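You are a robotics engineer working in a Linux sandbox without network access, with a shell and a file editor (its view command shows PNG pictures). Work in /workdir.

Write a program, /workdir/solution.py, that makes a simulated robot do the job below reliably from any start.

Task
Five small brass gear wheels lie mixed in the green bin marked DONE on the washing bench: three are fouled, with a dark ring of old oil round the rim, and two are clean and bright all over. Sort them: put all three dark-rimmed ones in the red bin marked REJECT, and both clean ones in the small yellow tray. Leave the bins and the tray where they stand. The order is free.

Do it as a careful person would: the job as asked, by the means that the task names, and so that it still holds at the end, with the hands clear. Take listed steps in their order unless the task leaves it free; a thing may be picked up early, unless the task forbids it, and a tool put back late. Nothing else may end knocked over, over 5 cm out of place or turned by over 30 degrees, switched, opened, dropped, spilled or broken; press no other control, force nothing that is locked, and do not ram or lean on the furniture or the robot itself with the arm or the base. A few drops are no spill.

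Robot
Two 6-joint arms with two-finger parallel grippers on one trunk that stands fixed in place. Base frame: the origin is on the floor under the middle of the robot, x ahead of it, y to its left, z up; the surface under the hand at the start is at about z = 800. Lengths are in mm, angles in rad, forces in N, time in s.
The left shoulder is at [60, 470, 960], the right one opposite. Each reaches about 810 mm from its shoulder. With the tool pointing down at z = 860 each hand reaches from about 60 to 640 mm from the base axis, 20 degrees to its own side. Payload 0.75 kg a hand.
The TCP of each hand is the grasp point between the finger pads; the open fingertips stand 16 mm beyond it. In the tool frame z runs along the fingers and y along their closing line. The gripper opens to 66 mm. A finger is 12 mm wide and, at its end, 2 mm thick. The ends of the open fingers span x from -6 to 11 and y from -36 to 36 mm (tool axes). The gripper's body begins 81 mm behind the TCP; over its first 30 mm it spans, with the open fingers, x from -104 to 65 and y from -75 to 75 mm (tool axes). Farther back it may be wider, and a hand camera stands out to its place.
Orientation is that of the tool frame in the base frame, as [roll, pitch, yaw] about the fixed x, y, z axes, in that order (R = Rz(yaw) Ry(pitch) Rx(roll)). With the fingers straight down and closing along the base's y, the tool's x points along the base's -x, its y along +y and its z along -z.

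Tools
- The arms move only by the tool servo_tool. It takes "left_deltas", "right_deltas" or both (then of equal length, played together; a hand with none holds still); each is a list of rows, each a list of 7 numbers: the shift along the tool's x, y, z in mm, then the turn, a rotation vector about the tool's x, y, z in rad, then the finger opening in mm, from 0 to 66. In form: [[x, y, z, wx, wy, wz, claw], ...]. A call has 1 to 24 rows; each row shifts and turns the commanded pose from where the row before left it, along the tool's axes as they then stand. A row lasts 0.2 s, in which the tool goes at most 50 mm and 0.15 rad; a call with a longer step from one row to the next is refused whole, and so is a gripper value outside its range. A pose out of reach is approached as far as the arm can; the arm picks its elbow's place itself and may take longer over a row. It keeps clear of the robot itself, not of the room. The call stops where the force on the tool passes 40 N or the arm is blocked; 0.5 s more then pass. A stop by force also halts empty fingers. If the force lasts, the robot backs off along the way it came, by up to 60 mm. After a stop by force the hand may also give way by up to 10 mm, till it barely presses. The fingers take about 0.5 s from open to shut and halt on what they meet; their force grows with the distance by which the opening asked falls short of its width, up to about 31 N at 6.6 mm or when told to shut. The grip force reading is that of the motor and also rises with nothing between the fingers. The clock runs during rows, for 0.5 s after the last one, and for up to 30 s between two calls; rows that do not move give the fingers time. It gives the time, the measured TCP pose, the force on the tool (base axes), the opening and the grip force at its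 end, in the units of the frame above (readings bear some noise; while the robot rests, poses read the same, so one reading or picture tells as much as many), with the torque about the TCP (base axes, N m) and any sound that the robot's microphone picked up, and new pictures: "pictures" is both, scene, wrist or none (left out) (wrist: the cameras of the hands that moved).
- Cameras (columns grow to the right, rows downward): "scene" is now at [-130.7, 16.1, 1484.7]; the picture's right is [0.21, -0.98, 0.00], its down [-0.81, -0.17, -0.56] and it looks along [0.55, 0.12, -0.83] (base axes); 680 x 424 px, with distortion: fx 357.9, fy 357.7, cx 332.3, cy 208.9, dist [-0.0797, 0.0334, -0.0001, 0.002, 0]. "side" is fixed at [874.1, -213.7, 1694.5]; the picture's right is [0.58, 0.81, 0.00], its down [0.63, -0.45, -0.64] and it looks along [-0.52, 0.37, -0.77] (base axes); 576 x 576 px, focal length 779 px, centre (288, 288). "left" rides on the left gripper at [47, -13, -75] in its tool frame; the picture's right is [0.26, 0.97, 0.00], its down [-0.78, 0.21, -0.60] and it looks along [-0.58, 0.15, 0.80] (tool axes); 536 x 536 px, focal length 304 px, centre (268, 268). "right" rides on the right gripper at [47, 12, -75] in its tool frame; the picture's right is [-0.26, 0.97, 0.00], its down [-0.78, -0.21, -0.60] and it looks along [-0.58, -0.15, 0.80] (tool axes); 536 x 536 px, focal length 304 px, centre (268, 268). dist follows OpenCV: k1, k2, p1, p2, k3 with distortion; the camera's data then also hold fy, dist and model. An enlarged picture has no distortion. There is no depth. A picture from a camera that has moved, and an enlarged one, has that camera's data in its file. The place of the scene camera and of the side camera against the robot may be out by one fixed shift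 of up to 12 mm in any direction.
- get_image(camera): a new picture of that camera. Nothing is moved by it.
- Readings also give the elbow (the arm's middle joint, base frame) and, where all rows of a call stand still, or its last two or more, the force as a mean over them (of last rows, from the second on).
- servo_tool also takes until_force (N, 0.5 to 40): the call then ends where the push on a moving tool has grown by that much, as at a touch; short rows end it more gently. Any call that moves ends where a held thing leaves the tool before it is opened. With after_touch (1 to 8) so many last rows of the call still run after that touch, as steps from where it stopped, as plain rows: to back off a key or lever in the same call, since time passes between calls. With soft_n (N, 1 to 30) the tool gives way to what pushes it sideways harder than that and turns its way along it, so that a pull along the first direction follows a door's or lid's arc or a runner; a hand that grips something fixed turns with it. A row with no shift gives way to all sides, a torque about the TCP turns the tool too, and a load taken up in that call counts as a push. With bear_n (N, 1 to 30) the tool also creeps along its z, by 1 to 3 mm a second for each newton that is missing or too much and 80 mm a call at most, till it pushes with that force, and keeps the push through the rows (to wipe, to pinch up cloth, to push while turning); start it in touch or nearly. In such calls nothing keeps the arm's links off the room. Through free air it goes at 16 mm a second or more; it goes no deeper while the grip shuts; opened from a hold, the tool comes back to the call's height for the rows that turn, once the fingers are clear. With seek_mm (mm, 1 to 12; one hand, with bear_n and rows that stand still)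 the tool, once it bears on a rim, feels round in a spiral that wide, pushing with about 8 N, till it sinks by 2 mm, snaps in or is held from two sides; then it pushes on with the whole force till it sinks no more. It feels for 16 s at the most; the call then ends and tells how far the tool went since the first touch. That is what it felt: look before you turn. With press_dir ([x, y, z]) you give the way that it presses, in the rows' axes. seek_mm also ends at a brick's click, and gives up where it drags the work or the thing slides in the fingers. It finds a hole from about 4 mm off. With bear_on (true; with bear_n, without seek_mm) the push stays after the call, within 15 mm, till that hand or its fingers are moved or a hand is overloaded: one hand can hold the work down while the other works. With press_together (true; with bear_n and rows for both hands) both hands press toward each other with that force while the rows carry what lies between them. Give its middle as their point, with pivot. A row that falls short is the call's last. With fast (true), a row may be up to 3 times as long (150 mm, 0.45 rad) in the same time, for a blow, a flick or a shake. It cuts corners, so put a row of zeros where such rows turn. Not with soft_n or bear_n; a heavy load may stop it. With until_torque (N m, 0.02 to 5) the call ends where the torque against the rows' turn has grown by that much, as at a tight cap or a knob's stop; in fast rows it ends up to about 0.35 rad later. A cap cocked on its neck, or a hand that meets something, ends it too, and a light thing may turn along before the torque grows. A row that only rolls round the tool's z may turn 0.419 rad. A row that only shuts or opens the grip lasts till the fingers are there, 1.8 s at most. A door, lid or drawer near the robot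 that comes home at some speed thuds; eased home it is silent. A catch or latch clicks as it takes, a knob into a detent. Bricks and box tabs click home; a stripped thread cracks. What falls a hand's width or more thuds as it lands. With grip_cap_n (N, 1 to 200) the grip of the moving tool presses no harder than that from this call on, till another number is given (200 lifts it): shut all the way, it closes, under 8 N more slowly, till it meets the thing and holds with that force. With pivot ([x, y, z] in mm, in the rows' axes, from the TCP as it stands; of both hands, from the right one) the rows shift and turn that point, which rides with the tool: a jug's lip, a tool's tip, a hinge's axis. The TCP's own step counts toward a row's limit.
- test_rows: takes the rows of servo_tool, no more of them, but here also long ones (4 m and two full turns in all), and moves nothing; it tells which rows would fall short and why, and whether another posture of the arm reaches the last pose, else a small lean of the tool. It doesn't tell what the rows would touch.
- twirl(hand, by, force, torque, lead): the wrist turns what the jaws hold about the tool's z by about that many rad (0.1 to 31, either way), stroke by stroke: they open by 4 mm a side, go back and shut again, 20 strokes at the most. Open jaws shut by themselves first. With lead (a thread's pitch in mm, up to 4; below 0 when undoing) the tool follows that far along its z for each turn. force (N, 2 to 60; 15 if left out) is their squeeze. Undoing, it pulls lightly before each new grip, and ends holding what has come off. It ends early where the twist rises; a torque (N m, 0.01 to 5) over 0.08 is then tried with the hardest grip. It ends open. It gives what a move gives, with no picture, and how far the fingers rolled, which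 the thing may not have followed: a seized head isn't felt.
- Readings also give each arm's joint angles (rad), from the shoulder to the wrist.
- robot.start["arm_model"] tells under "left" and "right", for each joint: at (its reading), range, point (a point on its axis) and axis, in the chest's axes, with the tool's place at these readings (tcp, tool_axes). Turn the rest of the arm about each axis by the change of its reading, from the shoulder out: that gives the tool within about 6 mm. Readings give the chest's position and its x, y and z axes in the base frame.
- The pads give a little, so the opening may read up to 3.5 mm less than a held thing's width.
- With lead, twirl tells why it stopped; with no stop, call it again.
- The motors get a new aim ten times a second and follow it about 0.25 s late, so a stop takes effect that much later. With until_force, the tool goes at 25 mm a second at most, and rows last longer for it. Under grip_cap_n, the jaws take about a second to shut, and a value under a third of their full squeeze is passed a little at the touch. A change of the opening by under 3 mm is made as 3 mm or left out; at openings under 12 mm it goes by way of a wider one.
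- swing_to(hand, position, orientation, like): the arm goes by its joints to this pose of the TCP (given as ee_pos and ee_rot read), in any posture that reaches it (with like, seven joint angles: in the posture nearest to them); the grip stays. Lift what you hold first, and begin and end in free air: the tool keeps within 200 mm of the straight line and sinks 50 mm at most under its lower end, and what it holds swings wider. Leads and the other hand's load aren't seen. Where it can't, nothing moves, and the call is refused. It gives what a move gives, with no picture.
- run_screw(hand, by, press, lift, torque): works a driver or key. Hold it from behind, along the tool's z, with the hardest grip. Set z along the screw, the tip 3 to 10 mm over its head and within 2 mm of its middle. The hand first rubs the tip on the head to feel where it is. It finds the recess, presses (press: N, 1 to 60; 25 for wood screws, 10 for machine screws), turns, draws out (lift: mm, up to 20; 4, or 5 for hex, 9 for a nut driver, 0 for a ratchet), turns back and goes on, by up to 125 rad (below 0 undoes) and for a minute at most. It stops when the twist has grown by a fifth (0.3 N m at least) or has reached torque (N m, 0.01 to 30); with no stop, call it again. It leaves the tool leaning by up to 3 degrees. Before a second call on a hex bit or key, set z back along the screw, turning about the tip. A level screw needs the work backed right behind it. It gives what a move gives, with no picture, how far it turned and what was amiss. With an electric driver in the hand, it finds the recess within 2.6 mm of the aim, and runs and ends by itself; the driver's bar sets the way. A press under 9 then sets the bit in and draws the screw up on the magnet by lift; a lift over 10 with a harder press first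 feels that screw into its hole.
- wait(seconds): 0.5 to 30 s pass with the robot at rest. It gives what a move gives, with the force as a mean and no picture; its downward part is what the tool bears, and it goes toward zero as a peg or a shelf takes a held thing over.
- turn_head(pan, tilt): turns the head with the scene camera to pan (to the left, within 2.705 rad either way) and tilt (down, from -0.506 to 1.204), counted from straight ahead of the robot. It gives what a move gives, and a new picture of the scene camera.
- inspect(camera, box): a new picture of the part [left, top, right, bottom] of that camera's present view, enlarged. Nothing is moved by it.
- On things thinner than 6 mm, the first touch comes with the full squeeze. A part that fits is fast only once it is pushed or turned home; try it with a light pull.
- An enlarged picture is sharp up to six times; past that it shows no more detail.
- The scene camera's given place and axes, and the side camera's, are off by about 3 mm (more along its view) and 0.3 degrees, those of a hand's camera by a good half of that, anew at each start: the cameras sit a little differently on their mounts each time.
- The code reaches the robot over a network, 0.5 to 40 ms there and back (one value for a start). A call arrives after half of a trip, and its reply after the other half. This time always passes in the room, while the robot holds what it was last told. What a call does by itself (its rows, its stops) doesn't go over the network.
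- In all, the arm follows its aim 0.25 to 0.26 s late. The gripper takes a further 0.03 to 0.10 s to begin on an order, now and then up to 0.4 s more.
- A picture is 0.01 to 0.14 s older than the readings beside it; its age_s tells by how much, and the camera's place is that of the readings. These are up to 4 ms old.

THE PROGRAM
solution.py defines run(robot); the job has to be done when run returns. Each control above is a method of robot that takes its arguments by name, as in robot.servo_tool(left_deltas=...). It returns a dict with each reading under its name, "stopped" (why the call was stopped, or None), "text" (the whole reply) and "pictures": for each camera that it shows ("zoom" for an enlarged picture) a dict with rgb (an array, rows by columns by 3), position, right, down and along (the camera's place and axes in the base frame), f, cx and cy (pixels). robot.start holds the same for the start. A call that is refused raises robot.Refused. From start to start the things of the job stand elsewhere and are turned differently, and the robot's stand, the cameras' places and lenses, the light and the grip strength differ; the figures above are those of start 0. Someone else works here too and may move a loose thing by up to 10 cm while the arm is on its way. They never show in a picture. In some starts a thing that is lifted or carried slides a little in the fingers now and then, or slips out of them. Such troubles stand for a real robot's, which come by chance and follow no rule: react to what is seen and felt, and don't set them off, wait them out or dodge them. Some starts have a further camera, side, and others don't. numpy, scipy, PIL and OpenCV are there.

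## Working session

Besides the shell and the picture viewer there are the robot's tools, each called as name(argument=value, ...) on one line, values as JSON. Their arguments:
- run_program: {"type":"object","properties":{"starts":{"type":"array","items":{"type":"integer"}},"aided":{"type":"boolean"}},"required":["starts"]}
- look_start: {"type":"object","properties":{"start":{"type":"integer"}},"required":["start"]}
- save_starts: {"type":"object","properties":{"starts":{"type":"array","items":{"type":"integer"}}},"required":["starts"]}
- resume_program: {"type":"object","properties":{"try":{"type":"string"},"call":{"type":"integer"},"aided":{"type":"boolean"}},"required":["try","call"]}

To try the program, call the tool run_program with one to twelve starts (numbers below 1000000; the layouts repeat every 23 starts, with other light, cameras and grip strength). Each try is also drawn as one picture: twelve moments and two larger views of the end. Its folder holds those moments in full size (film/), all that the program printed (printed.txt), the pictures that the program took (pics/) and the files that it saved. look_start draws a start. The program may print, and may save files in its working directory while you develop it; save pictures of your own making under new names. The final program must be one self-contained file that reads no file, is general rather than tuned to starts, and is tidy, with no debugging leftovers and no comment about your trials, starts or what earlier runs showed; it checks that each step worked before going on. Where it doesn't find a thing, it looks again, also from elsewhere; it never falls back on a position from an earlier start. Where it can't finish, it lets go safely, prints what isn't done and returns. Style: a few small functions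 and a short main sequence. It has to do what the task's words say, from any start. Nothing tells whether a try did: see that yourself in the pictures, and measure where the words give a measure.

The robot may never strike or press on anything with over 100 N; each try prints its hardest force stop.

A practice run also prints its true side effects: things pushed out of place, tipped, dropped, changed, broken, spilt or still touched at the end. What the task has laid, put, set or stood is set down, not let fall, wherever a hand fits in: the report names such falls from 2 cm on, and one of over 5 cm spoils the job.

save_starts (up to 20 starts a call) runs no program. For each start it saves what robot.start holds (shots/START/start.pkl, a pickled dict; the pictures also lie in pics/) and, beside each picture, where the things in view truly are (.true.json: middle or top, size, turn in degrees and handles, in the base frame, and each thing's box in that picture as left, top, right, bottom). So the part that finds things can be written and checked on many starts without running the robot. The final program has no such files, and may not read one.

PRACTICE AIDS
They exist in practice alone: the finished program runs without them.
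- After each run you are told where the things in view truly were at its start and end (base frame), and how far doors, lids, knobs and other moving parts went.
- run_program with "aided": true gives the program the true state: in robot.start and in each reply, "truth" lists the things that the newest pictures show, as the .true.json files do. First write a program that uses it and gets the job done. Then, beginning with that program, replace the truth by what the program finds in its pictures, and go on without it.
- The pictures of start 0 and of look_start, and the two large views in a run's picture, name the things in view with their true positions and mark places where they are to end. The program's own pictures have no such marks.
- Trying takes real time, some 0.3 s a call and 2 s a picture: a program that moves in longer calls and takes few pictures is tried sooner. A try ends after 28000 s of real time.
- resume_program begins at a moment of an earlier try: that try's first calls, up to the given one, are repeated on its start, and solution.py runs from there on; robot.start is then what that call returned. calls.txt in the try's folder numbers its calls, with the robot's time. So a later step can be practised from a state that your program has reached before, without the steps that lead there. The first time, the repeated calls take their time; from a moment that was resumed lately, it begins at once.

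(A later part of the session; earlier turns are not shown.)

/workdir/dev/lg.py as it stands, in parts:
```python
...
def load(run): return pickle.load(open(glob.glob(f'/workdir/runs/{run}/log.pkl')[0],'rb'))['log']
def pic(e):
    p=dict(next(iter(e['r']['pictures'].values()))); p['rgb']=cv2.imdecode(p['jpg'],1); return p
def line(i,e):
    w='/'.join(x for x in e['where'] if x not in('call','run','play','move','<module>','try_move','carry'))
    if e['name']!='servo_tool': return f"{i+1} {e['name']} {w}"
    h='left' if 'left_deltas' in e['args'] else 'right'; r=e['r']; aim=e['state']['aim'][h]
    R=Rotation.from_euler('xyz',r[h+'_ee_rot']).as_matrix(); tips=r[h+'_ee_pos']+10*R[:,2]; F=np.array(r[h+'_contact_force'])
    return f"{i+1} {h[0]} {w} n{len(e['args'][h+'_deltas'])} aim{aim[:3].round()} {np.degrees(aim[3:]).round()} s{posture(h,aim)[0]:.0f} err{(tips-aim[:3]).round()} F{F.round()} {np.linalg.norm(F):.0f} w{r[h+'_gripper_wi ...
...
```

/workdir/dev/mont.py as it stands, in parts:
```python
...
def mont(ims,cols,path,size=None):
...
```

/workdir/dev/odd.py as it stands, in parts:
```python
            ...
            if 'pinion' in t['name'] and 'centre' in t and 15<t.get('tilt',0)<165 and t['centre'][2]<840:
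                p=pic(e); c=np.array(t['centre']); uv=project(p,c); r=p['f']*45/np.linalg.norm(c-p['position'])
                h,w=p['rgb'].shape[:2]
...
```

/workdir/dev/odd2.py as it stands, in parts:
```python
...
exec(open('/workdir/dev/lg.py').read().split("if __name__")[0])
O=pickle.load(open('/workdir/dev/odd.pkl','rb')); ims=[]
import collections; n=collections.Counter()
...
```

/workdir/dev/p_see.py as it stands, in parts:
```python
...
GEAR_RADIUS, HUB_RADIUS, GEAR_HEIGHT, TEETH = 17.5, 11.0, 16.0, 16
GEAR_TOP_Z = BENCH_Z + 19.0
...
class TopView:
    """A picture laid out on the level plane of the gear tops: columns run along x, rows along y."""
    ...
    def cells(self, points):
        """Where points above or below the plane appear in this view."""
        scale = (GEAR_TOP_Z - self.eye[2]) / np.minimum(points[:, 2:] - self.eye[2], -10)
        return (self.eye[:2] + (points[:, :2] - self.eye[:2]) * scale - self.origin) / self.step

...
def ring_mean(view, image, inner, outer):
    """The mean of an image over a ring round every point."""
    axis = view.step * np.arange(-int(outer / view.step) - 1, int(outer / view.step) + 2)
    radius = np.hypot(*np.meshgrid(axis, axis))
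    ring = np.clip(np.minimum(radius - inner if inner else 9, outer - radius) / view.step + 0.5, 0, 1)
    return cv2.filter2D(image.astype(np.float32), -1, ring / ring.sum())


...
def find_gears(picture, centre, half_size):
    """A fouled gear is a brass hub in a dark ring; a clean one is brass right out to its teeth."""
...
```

View /workdir/pics/a.png

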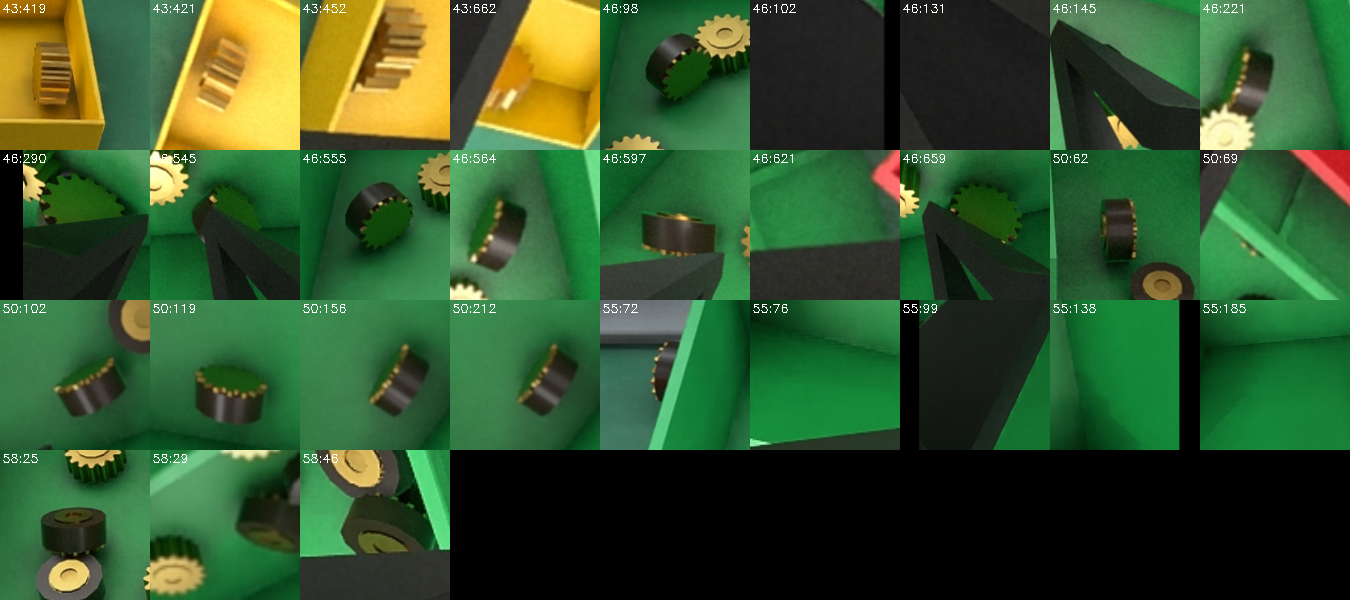

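```bash
cd /workdir; cat > dev/slips.py <<'E'
import sys
exec(open('/workdir/dev/lg.py').read().split("if __name__")[0])
for run in sorted(glob.glob('/workdir/runs/0[01][0189]*')):
    run=run.split('/')[-1]
    try: L=load(run)
    except Exception: continue
    for i,e in enumerate(L):
        s=e['r'].get('stopped') or ''
        if 'left the tool' in s:
            h='left' if 'left_deltas' in e['args'] else 'right'
            g=lambda e:[t for t in e['r'].get('truth',[]) if 'pinion' in t['name'] and 'centre' in t]
            j=i-1
            while 'pick_up' not in L[j]['where']: j-=1
            p0=np.array(L[j]['r'][h+'_ee_pos']); p=np.array(e['r'][h+'_ee_pos'])
            near=min(g(L[min(i+2,len(L)-1)]) or g(e),key=lambda t:np.linalg.norm(np.array(t['centre'])[:2]-p[:2]))
            print(run,i+1,'/'.join(e['where'][-5:-2]),s[8:16],'dt %.1f'%(e['r']['t']-L[j]['r']['t']),'from grasp',(p-p0).round(),'lands',near['centre'],near.get('tilt'))
E
python3 dev/slips.py
```

```text
008_start1 75 put_down/hover/travel in row 4 dt 4.5 from grasp [-19. 111. 131.] lands [399.0, 91.0, 812.0] 0
008_start2 17 hover/travel/rise in row 7 dt 3.0 from grasp [-4.  2. 82.] lands [496.0, 143.0, 812.0] 0
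008_start2 122 hover/travel/rise in row 7 dt 2.7 from grasp [-4.  3. 82.] lands [549.0, 114.0, 812.0] 0
009_start11 89 put_down/hover/travel in row 1 dt 12.0 from grasp [  86. -204.  132.] lands [415.0, -81.0, 808.0] 0
009_start19 110 hover/travel/rise in row 6 dt 2.6 from grasp [-16. -15.  74.] lands [448.0, -175.0, 812.0] 0
009_start2 120 hover/travel/rise in row 6 dt 2.6 from grasp [-3.  6. 72.] lands [448.0, 114.0, 812.0] 0
009_start22 15 hover/travel/rise in row 6 dt 2.6 from grasp [-11.   6.  74.] lands [446.0, 140.0, 812.0] 0
009_start22 67 hover/travel/rise in row 9 dt 3.4 from grasp [-31.  28. 128.] lands [506.0, 160.0, 812.0] 0
010_start21 112 hover/travel/rise in row 6 dt 2.7 from grasp [-14.   9.  72.] lands [448.0, -124.0, 812.0] 0
010_start34 39 hover/travel/rise in row 9 dt 3.3 from grasp [ -8.  -8. 130.] lands [342.0, 116.0, 812.0] 0
010_start34 56 hover/travel/rise in row 6 dt 2.6 from grasp [-3.  6. 72.] lands [339.0, 126.0, 812.0] 0
010_start34 73 hover/travel/rise in row 6 dt 2.6 from grasp [-15.  13.  80.] lands [442.0, 69.0, 812.0] 0
010_start34 97 hover/travel/rise in row 6 dt 2.5 from grasp [-8.  8. 77.] lands [431.0, 79.0, 812.0] 0
011_start42 15 put_down/travel/rise in row 6 dt 2.7 from grasp [-5. -4. 82.] lands [348.0, -177.0, 812.0] 0
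011_start42 30 carry/put_down/travel in row 1 dt 4.0 from grasp [-14.   2. 144.] lands [376.0, -199.0, 812.0] 0
011_start42 62 put_down/travel/rise in row 7 dt 3.0 from grasp [-10.  -9. 100.] lands [340.0, -182.0, 812.0] 0
011_start43 16 put_down/travel/rise in row 7 dt 3.0 from grasp [-15.   2.  91.] lands [435.0, 69.0, 812.0] 0
011_start46 152 put_down/travel/rise in row 9 dt 3.4 from grasp [  2. -34. 137.] lands [411.0, 172.0, 812.0] 180
011_start55 85 put_down/travel/rise in row 9 dt 3.4 from grasp [  1. -33. 130.] lands [372.0, 191.0, 812.0] 180
011_start58 157 put_down/travel/rise in row 9 dt 3.1 from grasp [-10.   9. 126.] lands [385.0, 127.0, 812.0] 0
```

```bash
cd /workdir; cat > dev/lump.py <<'E'
def find_lumps(view, gears):
    brassy = (view.hue > 25) & (view.hue < 75) & (view.saturation > 0.25)
    dark = (view.saturation < 0.4) & (view.value < 0.6) & ((view.hue < 90) | (view.hue > 200) | (view.saturation < 0.25)) | (view.value < 0.08)
    mask = cv2.morphologyEx((brassy | dark).astype(np.uint8), cv2.MORPH_CLOSE, np.ones((5, 5)))
    for gear in gears:
        ends = view.cells(np.array([(*gear.xy, GEAR_TOP_Z), (*gear.xy, GEAR_TOP_Z - GEAR_HEIGHT)])).astype(int)
        cv2.line(mask, *map(tuple, ends.tolist()), 0, int((2 * GEAR_RADIUS + 4) / view.step))
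    _, labels, stats, centres = cv2.connectedComponentsWithStats(cv2.morphologyEx(mask, cv2.MORPH_OPEN, np.ones((9, 9))))
    floor = ring_mean(view, (view.saturation > 0.3) & ~brassy & ~dark, 24, 30)
    out=[]
    for i, ((*_, width, height, area), (column, row)) in enumerate(zip(stats, centres)):
        if 250 < area * view.step ** 2 < 1200 and 20 < max(width, height) * view.step < 55:
            out.append((view.origin + view.step * np.array([column, row]), area*view.step**2, floor[int(row), int(column)], dark[labels==i].mean(), max(width,height)*view.step))
    return out
E
cat > dev/t_lump.py <<'E'
import sys
exec(open('/workdir/dev/lg.py').read().split("if __name__")[0]); exec(open('/workdir/dev/lump.py').read())
O=pickle.load(open('/workdir/dev/odd.pkl','rb')); ims=[]; import collections; n=collections.Counter()
for o in O:
    k=(o['run'],o['cam']=='zoom',round(o['c'][0]/8),*np.round(np.array(o['p']['position'])/60)); n[k]+=1
    if n[k]>1: continue
    p=o['p']; c=o['c'][:2]
    gears=find_gears(p,c,70); v=TopView(p,c,95,0.75); l=[x for x in find_lumps(v,gears) if np.linalg.norm(x[0]-c)<35]
    im=(v.rgb*255).astype(np.uint8).copy()
    for x in l: cv2.circle(im,tuple(((x[0]-v.origin)/v.step).astype(int).tolist()),4,(255,0,255),-1)
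    for g in gears: cv2.circle(im,tuple(((g.xy-v.origin)/v.step).astype(int).tolist()),4,(0,255,255),-1)
    im=im[60:-60,60:-60].copy(); cv2.putText(im,o['run'][-2:]+':%d'%o['i'],(2,12),0,0.4,(255,255,255),1)
    if im.std()>12 and (im.sum(-1)<150).mean()<0.8: ims.append(im)
    if l: print(o['run'][4:],o['i'],o['cam'],[((x[0]-c).round(),*np.round(x[1:],2).tolist()) for x in l])
mont(ims,11,'/workdir/pics/a.png')
E
python3 dev/t_lump.py
```

```text
start46 98 zoom [(array([23.,  4.]), 354.38, 0.81, 0.87, 22.5)]
start46 107 left [(array([  3., -13.]), 380.25, 0.82, 0.73, 27.0)]
start46 110 zoom [(array([24.,  3.]), 340.88, 0.81, 0.89, 22.5)]
start46 124 zoom [(array([23.,  5.]), 317.81, 0.81, 0.91, 21.0)]
start46 196 left [(array([ 4., -7.]), 474.75, 0.83, 0.58, 26.25)]
start46 373 left [(array([  4., -11.]), 407.81, 0.82, 0.71, 26.25)]
start46 491 left [(array([ 9., -8.]), 410.06, 0.8, 0.79, 26.25)]
start46 493 left [(array([ 24., -24.]), 528.19, 0.72, 0.0, 30.0)]
start46 516 right [(array([14.,  3.]), 327.94, 0.97, 0.84, 25.5)]
start46 519 right [(array([15., 17.]), 272.81, 0.94, 0.58, 23.25)]
start46 535 right [(array([ 9., -3.]), 640.69, 1.0, 0.52, 41.25)]
start46 555 zoom [(array([25.,  4.]), 318.38, 0.97, 0.84, 20.25)]
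start46 564 left [(array([  6., -16.]), 432.0, 0.95, 0.69, 24.75)]
start46 595 left [(array([ -2., -10.]), 515.25, 1.0, 0.6, 27.75)]
start46 654 left [(array([ 4., -3.]), 425.81, 1.0, 0.7, 27.75)]
start46 656 left [(array([8., 8.]), 526.5, 0.97, 0.68, 33.0)]
start46 713 left [(array([-2., -9.]), 553.5, 0.99, 0.6, 28.5)]
start46 715 left [(array([ -1., -10.]), 266.06, 0.68, 0.47, 23.25)]
start46 723 left [(array([-4., -6.]), 378.56, 0.66, 0.41, 30.75)]
start46 829 left [(array([ 4., -5.]), 501.19, 1.0, 0.62, 31.5)]
start46 890 left [(array([3., 2.]), 630.56, 0.86, 0.59, 34.5)]
start46 948 left [(array([9., 8.]), 472.5, 0.99, 0.65, 28.5)]
start50 62 zoom [(array([1., 2.]), 690.19, 1.0, 0.67, 43.5)]
start50 72 right [(array([ 4., 21.]), 567.0, 0.83, 0.74, 31.5)]
start50 75 zoom [(array([5., 0.]), 577.12, 0.98, 0.72, 33.0)]
start50 89 zoom [(array([4., 4.]), 573.75, 0.97, 0.72, 33.0)]
start50 102 right [(array([-2., 14.]), 570.94, 1.0, 0.76, 31.5)]
start50 104 right [(array([-1., 17.]), 383.06, 0.8, 0.8, 32.25)]
start50 119 right [(array([-1., 18.]), 538.31, 1.0, 0.66, 29.25)]
start58 25 zoom [(array([-2., -3.]), 642.38, 0.82, 0.36, 30.0)]
start58 34 left [(array([11., -6.]), 807.75, 0.84, 0.41, 33.75)]
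start58 37 zoom [(array([-2., -4.]), 598.5, 0.81, 0.44, 29.25)]
start58 51 zoom [(array([-3., -2.]), 630.0, 0.81, 0.48, 30.0)]
```

View /workdir/pics/a.png

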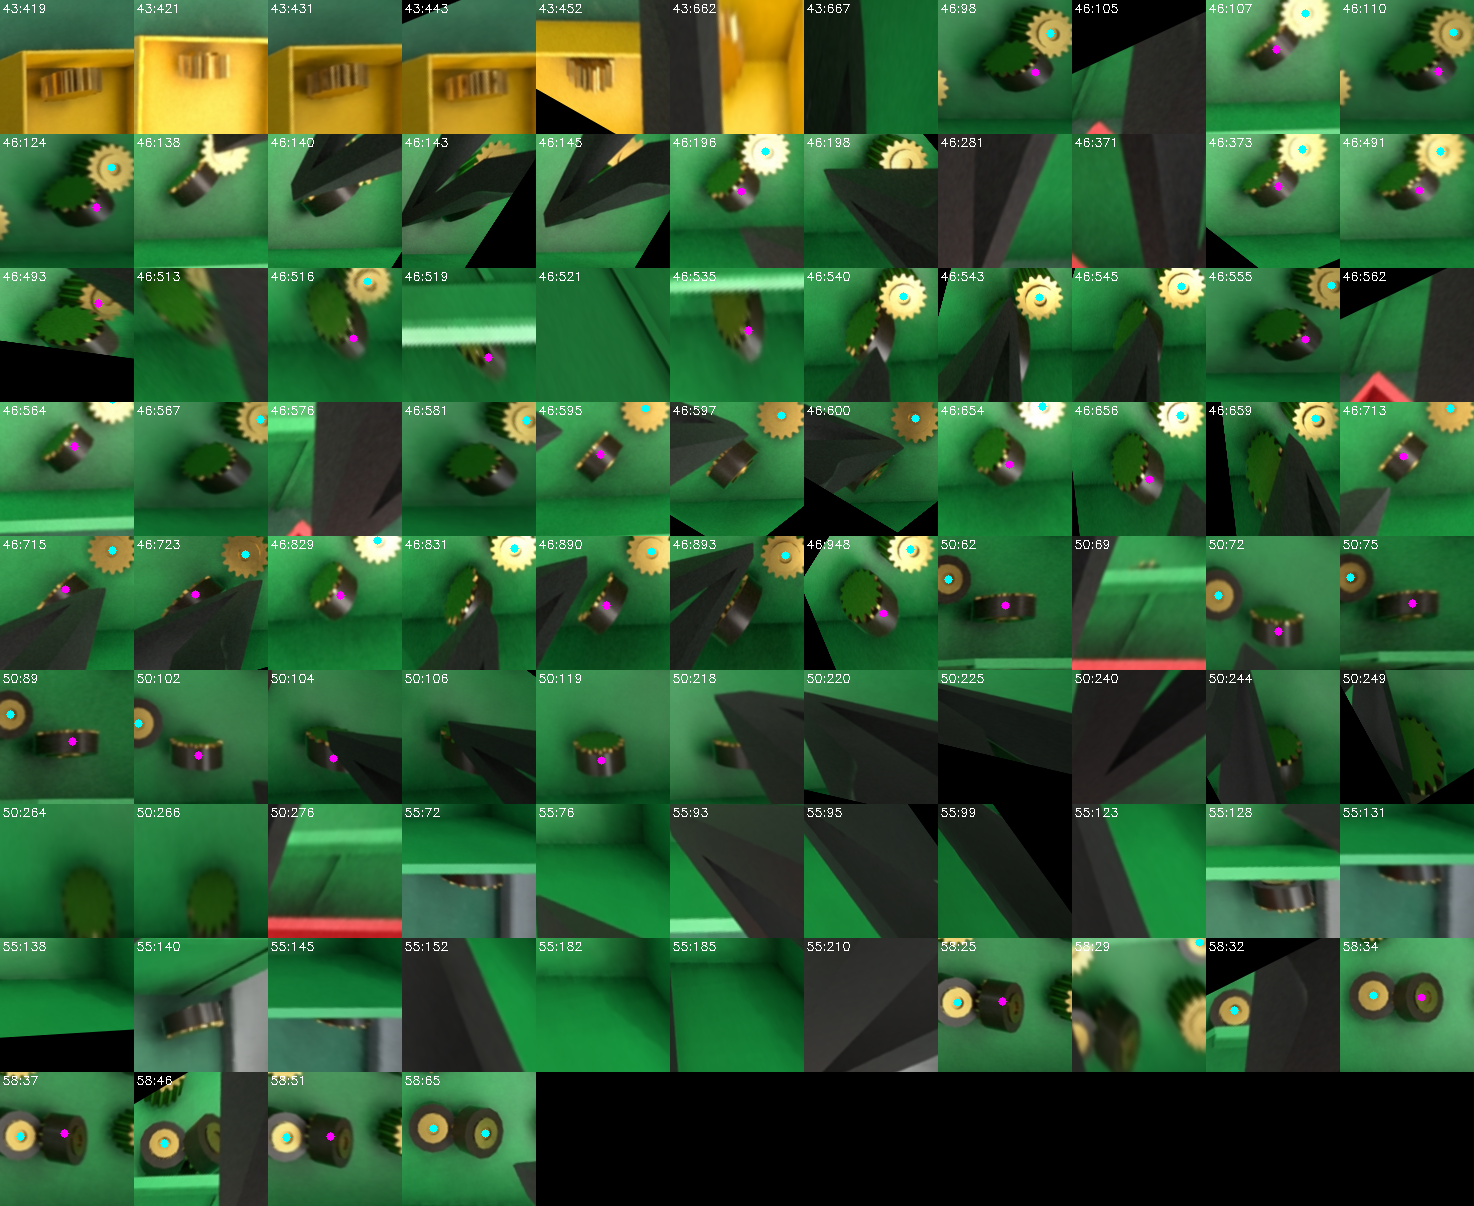

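```bash
cd /workdir; cat > dev/lump.py <<'E'
def find_lumps(view, gears):
    greens = view.hue[(view.hue > 90) & (view.hue < 180) & (view.saturation > 0.3)]
    limit = min(np.percentile(greens, 25), 140) - 17 if len(greens) else 0
    brassy = (view.hue > 25) & (view.hue < limit) & (view.saturation > 0.25)
    dark = (view.saturation < 0.4) & (view.value < 0.6) & ((view.hue < 90) | (view.hue > 200) | (view.saturation < 0.25)) | (view.value < 0.08)
    mask = cv2.morphologyEx((brassy | dark).astype(np.uint8), cv2.MORPH_CLOSE, np.ones((5, 5)))
    for gear in gears:
        ends = view.cells(np.array([(*gear.xy, GEAR_TOP_Z), (*gear.xy, GEAR_TOP_Z - GEAR_HEIGHT)])).astype(int)
        cv2.line(mask, *map(tuple, ends.tolist()), 0, int((2 * GEAR_RADIUS + 4) / view.step))
    _, labels, stats, centres = cv2.connectedComponentsWithStats(cv2.morphologyEx(mask, cv2.MORPH_OPEN, np.ones((9, 9))))
    floor = ring_mean(view, (view.saturation > 0.3) & ~brassy & ~dark, 30, 36)
    out=[]
    for i, ((*_, width, height, area), (column, row)) in enumerate(zip(stats, centres)):
        if 350 < area * view.step ** 2 < 1700 and 25 < max(width, height) * view.step < 62:
            out.append((view.origin + view.step * np.array([column, row]), area*view.step**2, floor[int(row), int(column)], dark[labels==i].mean(), max(width,height)*view.step))
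    return out
E
python3 dev/t_lump.py | cut -c1-100 | awk '{printf "%s%s", $0, (NR%2?"   ":"\n")}' | sed 's/array//g'
cat > dev/t_lump2.py <<'E'
# false lumps in survey and peek pictures
import sys
exec(open('/workdir/dev/lg.py').read().split("if __name__")[0]); exec(open('/workdir/dev/lump.py').read())
ims=[]; N=0
for run in sorted(glob.glob('/workdir/runs/01[01]*')):
    run=run.split('/')[-1]; L=load(run); done=[]
    for i,e in enumerate(L[:420]):
        if not('zoom_on' in e['where'] or 'peek' in e['where']) or not e['r']['pictures']: continue
        p=pic(e); key=(*np.round(np.array(p['position'])/30),*np.round(np.array(p['along'])*20))
        if done.count(key)>=1: continue
        done.append(key); N+=1
        c=(p['position']+np.array(p['along'])*(819-p['position'][2])/p['along'][2])[:2]
        if 'peek' in e['where']: c=e['state']['aim'][next(iter(e['r']['pictures']))][:2]
        back=e['state']['back'] if e['state'] else 500
        gears=find_gears(p,c,160); v=TopView(p,c,185,0.75)
        T=[np.array(t['centre'][:2]) for t in e['r']['truth'] if 'pinion' in t['name'] and 'centre' in t]
        for x in find_lumps(v,gears):
            if all(np.linalg.norm(x[0]-t)>35 for t in T) and back-275<x[0][0]<back+90:
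                w=TopView(p,x[0],50,0.75); im=(w.rgb*255).astype(np.uint8).copy(); cv2.putText(im,run[-2:]+':%d %.2f'%(i+1,x[2]),(2,12),0,0.4,(255,255,255),1)
                cv2.putText(im,'%d %d'%(x[0][0]-back,x[0][1]),(2,128),0,0.4,(255,255,255),1); ims.append(im)
print(N,len(ims)); mont(ims,11,'/workdir/pics/b.png')
E
python3 dev/t_lump2.py
```

```text
start46 98 zoom [(([9., 1.]), 1153.69, 0.77, 0.27, 50.25)]   start46 107 left [(([ -1., -12.]), 570.38, 0.81, 0.49, 35.25)]
start46 110 zoom [(([10.,  1.]), 1090.12, 0.77, 0.29, 49.5)]   start46 124 zoom [(([9., 1.]), 1216.12, 0.77, 0.25, 50.25)]
start46 196 left [(([ -2., -10.]), 1008.0, 0.79, 0.28, 38.25)]   start46 373 left [(([ -1., -11.]), 726.75, 0.8, 0.4, 36.75)]
start46 491 left [(([ 1., -9.]), 857.25, 0.79, 0.38, 43.5)]   start46 519 right [(([12., 16.]), 653.62, 0.96, 0.26, 33.75)]
start46 535 right [(([  2., -11.]), 1617.19, 0.99, 0.21, 51.75)]   start46 555 zoom [(([11., -1.]), 1348.31, 0.87, 0.24, 50.25)]
start46 564 left [(([  3., -16.]), 741.94, 0.87, 0.42, 36.75)]   start46 567 zoom [(([12., -1.]), 1328.62, 0.86, 0.26, 49.5)]
start46 581 zoom [(([10., -0.]), 1370.25, 0.87, 0.22, 49.5)]   start46 595 left [(([ -3., -10.]), 688.5, 0.93, 0.46, 33.0)]
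start46 654 left [(([-4., -9.]), 1213.31, 0.91, 0.25, 42.0)]   start46 656 left [(([-1.,  0.]), 1522.69, 0.98, 0.24, 52.5)]
start46 713 left [(([-2., -9.]), 735.19, 0.9, 0.46, 34.5)]   start46 829 left [(([-0., -9.]), 1046.25, 0.93, 0.29, 41.25)]
start46 890 left [(([1., 2.]), 858.38, 0.76, 0.43, 42.0)]   start46 948 left [(([-1.,  0.]), 1549.12, 0.95, 0.2, 50.25)]
start50 62 zoom [(([0., 3.]), 890.44, 0.92, 0.54, 45.0)]   start50 72 right [(([ 3., 18.]), 980.44, 0.8, 0.44, 39.75)]
start50 75 zoom [(([1., 1.]), 938.81, 0.93, 0.51, 45.75)]   start50 89 zoom [(([1., 4.]), 893.25, 0.93, 0.51, 45.0)]
start50 102 right [(([-3., 13.]), 789.19, 0.94, 0.56, 37.5)]   start50 104 right [(([-6., 12.]), 629.44, 0.85, 0.49, 39.0)]
start50 119 right [(([-2., 13.]), 1061.44, 1.0, 0.34, 37.5)]   start50 244 right [(([10., 15.]), 866.25, 0.62, 0.21, 46.5)]
start55 78 left [(([-11.,  15.]), 736.31, 0.83, 0.0, 41.25)]   start58 25 zoom [(([-2.,  0.]), 1033.31, 0.82, 0.26, 36.75)]
start58 34 left [(([10., -5.]), 1007.44, 0.83, 0.34, 36.0)]   start58 37 zoom [(([-1., -1.]), 1014.19, 0.82, 0.31, 36.0)]
start58 51 zoom [(([-3.,  1.]), 1051.88, 0.82, 0.33, 36.75)]   80 23
```

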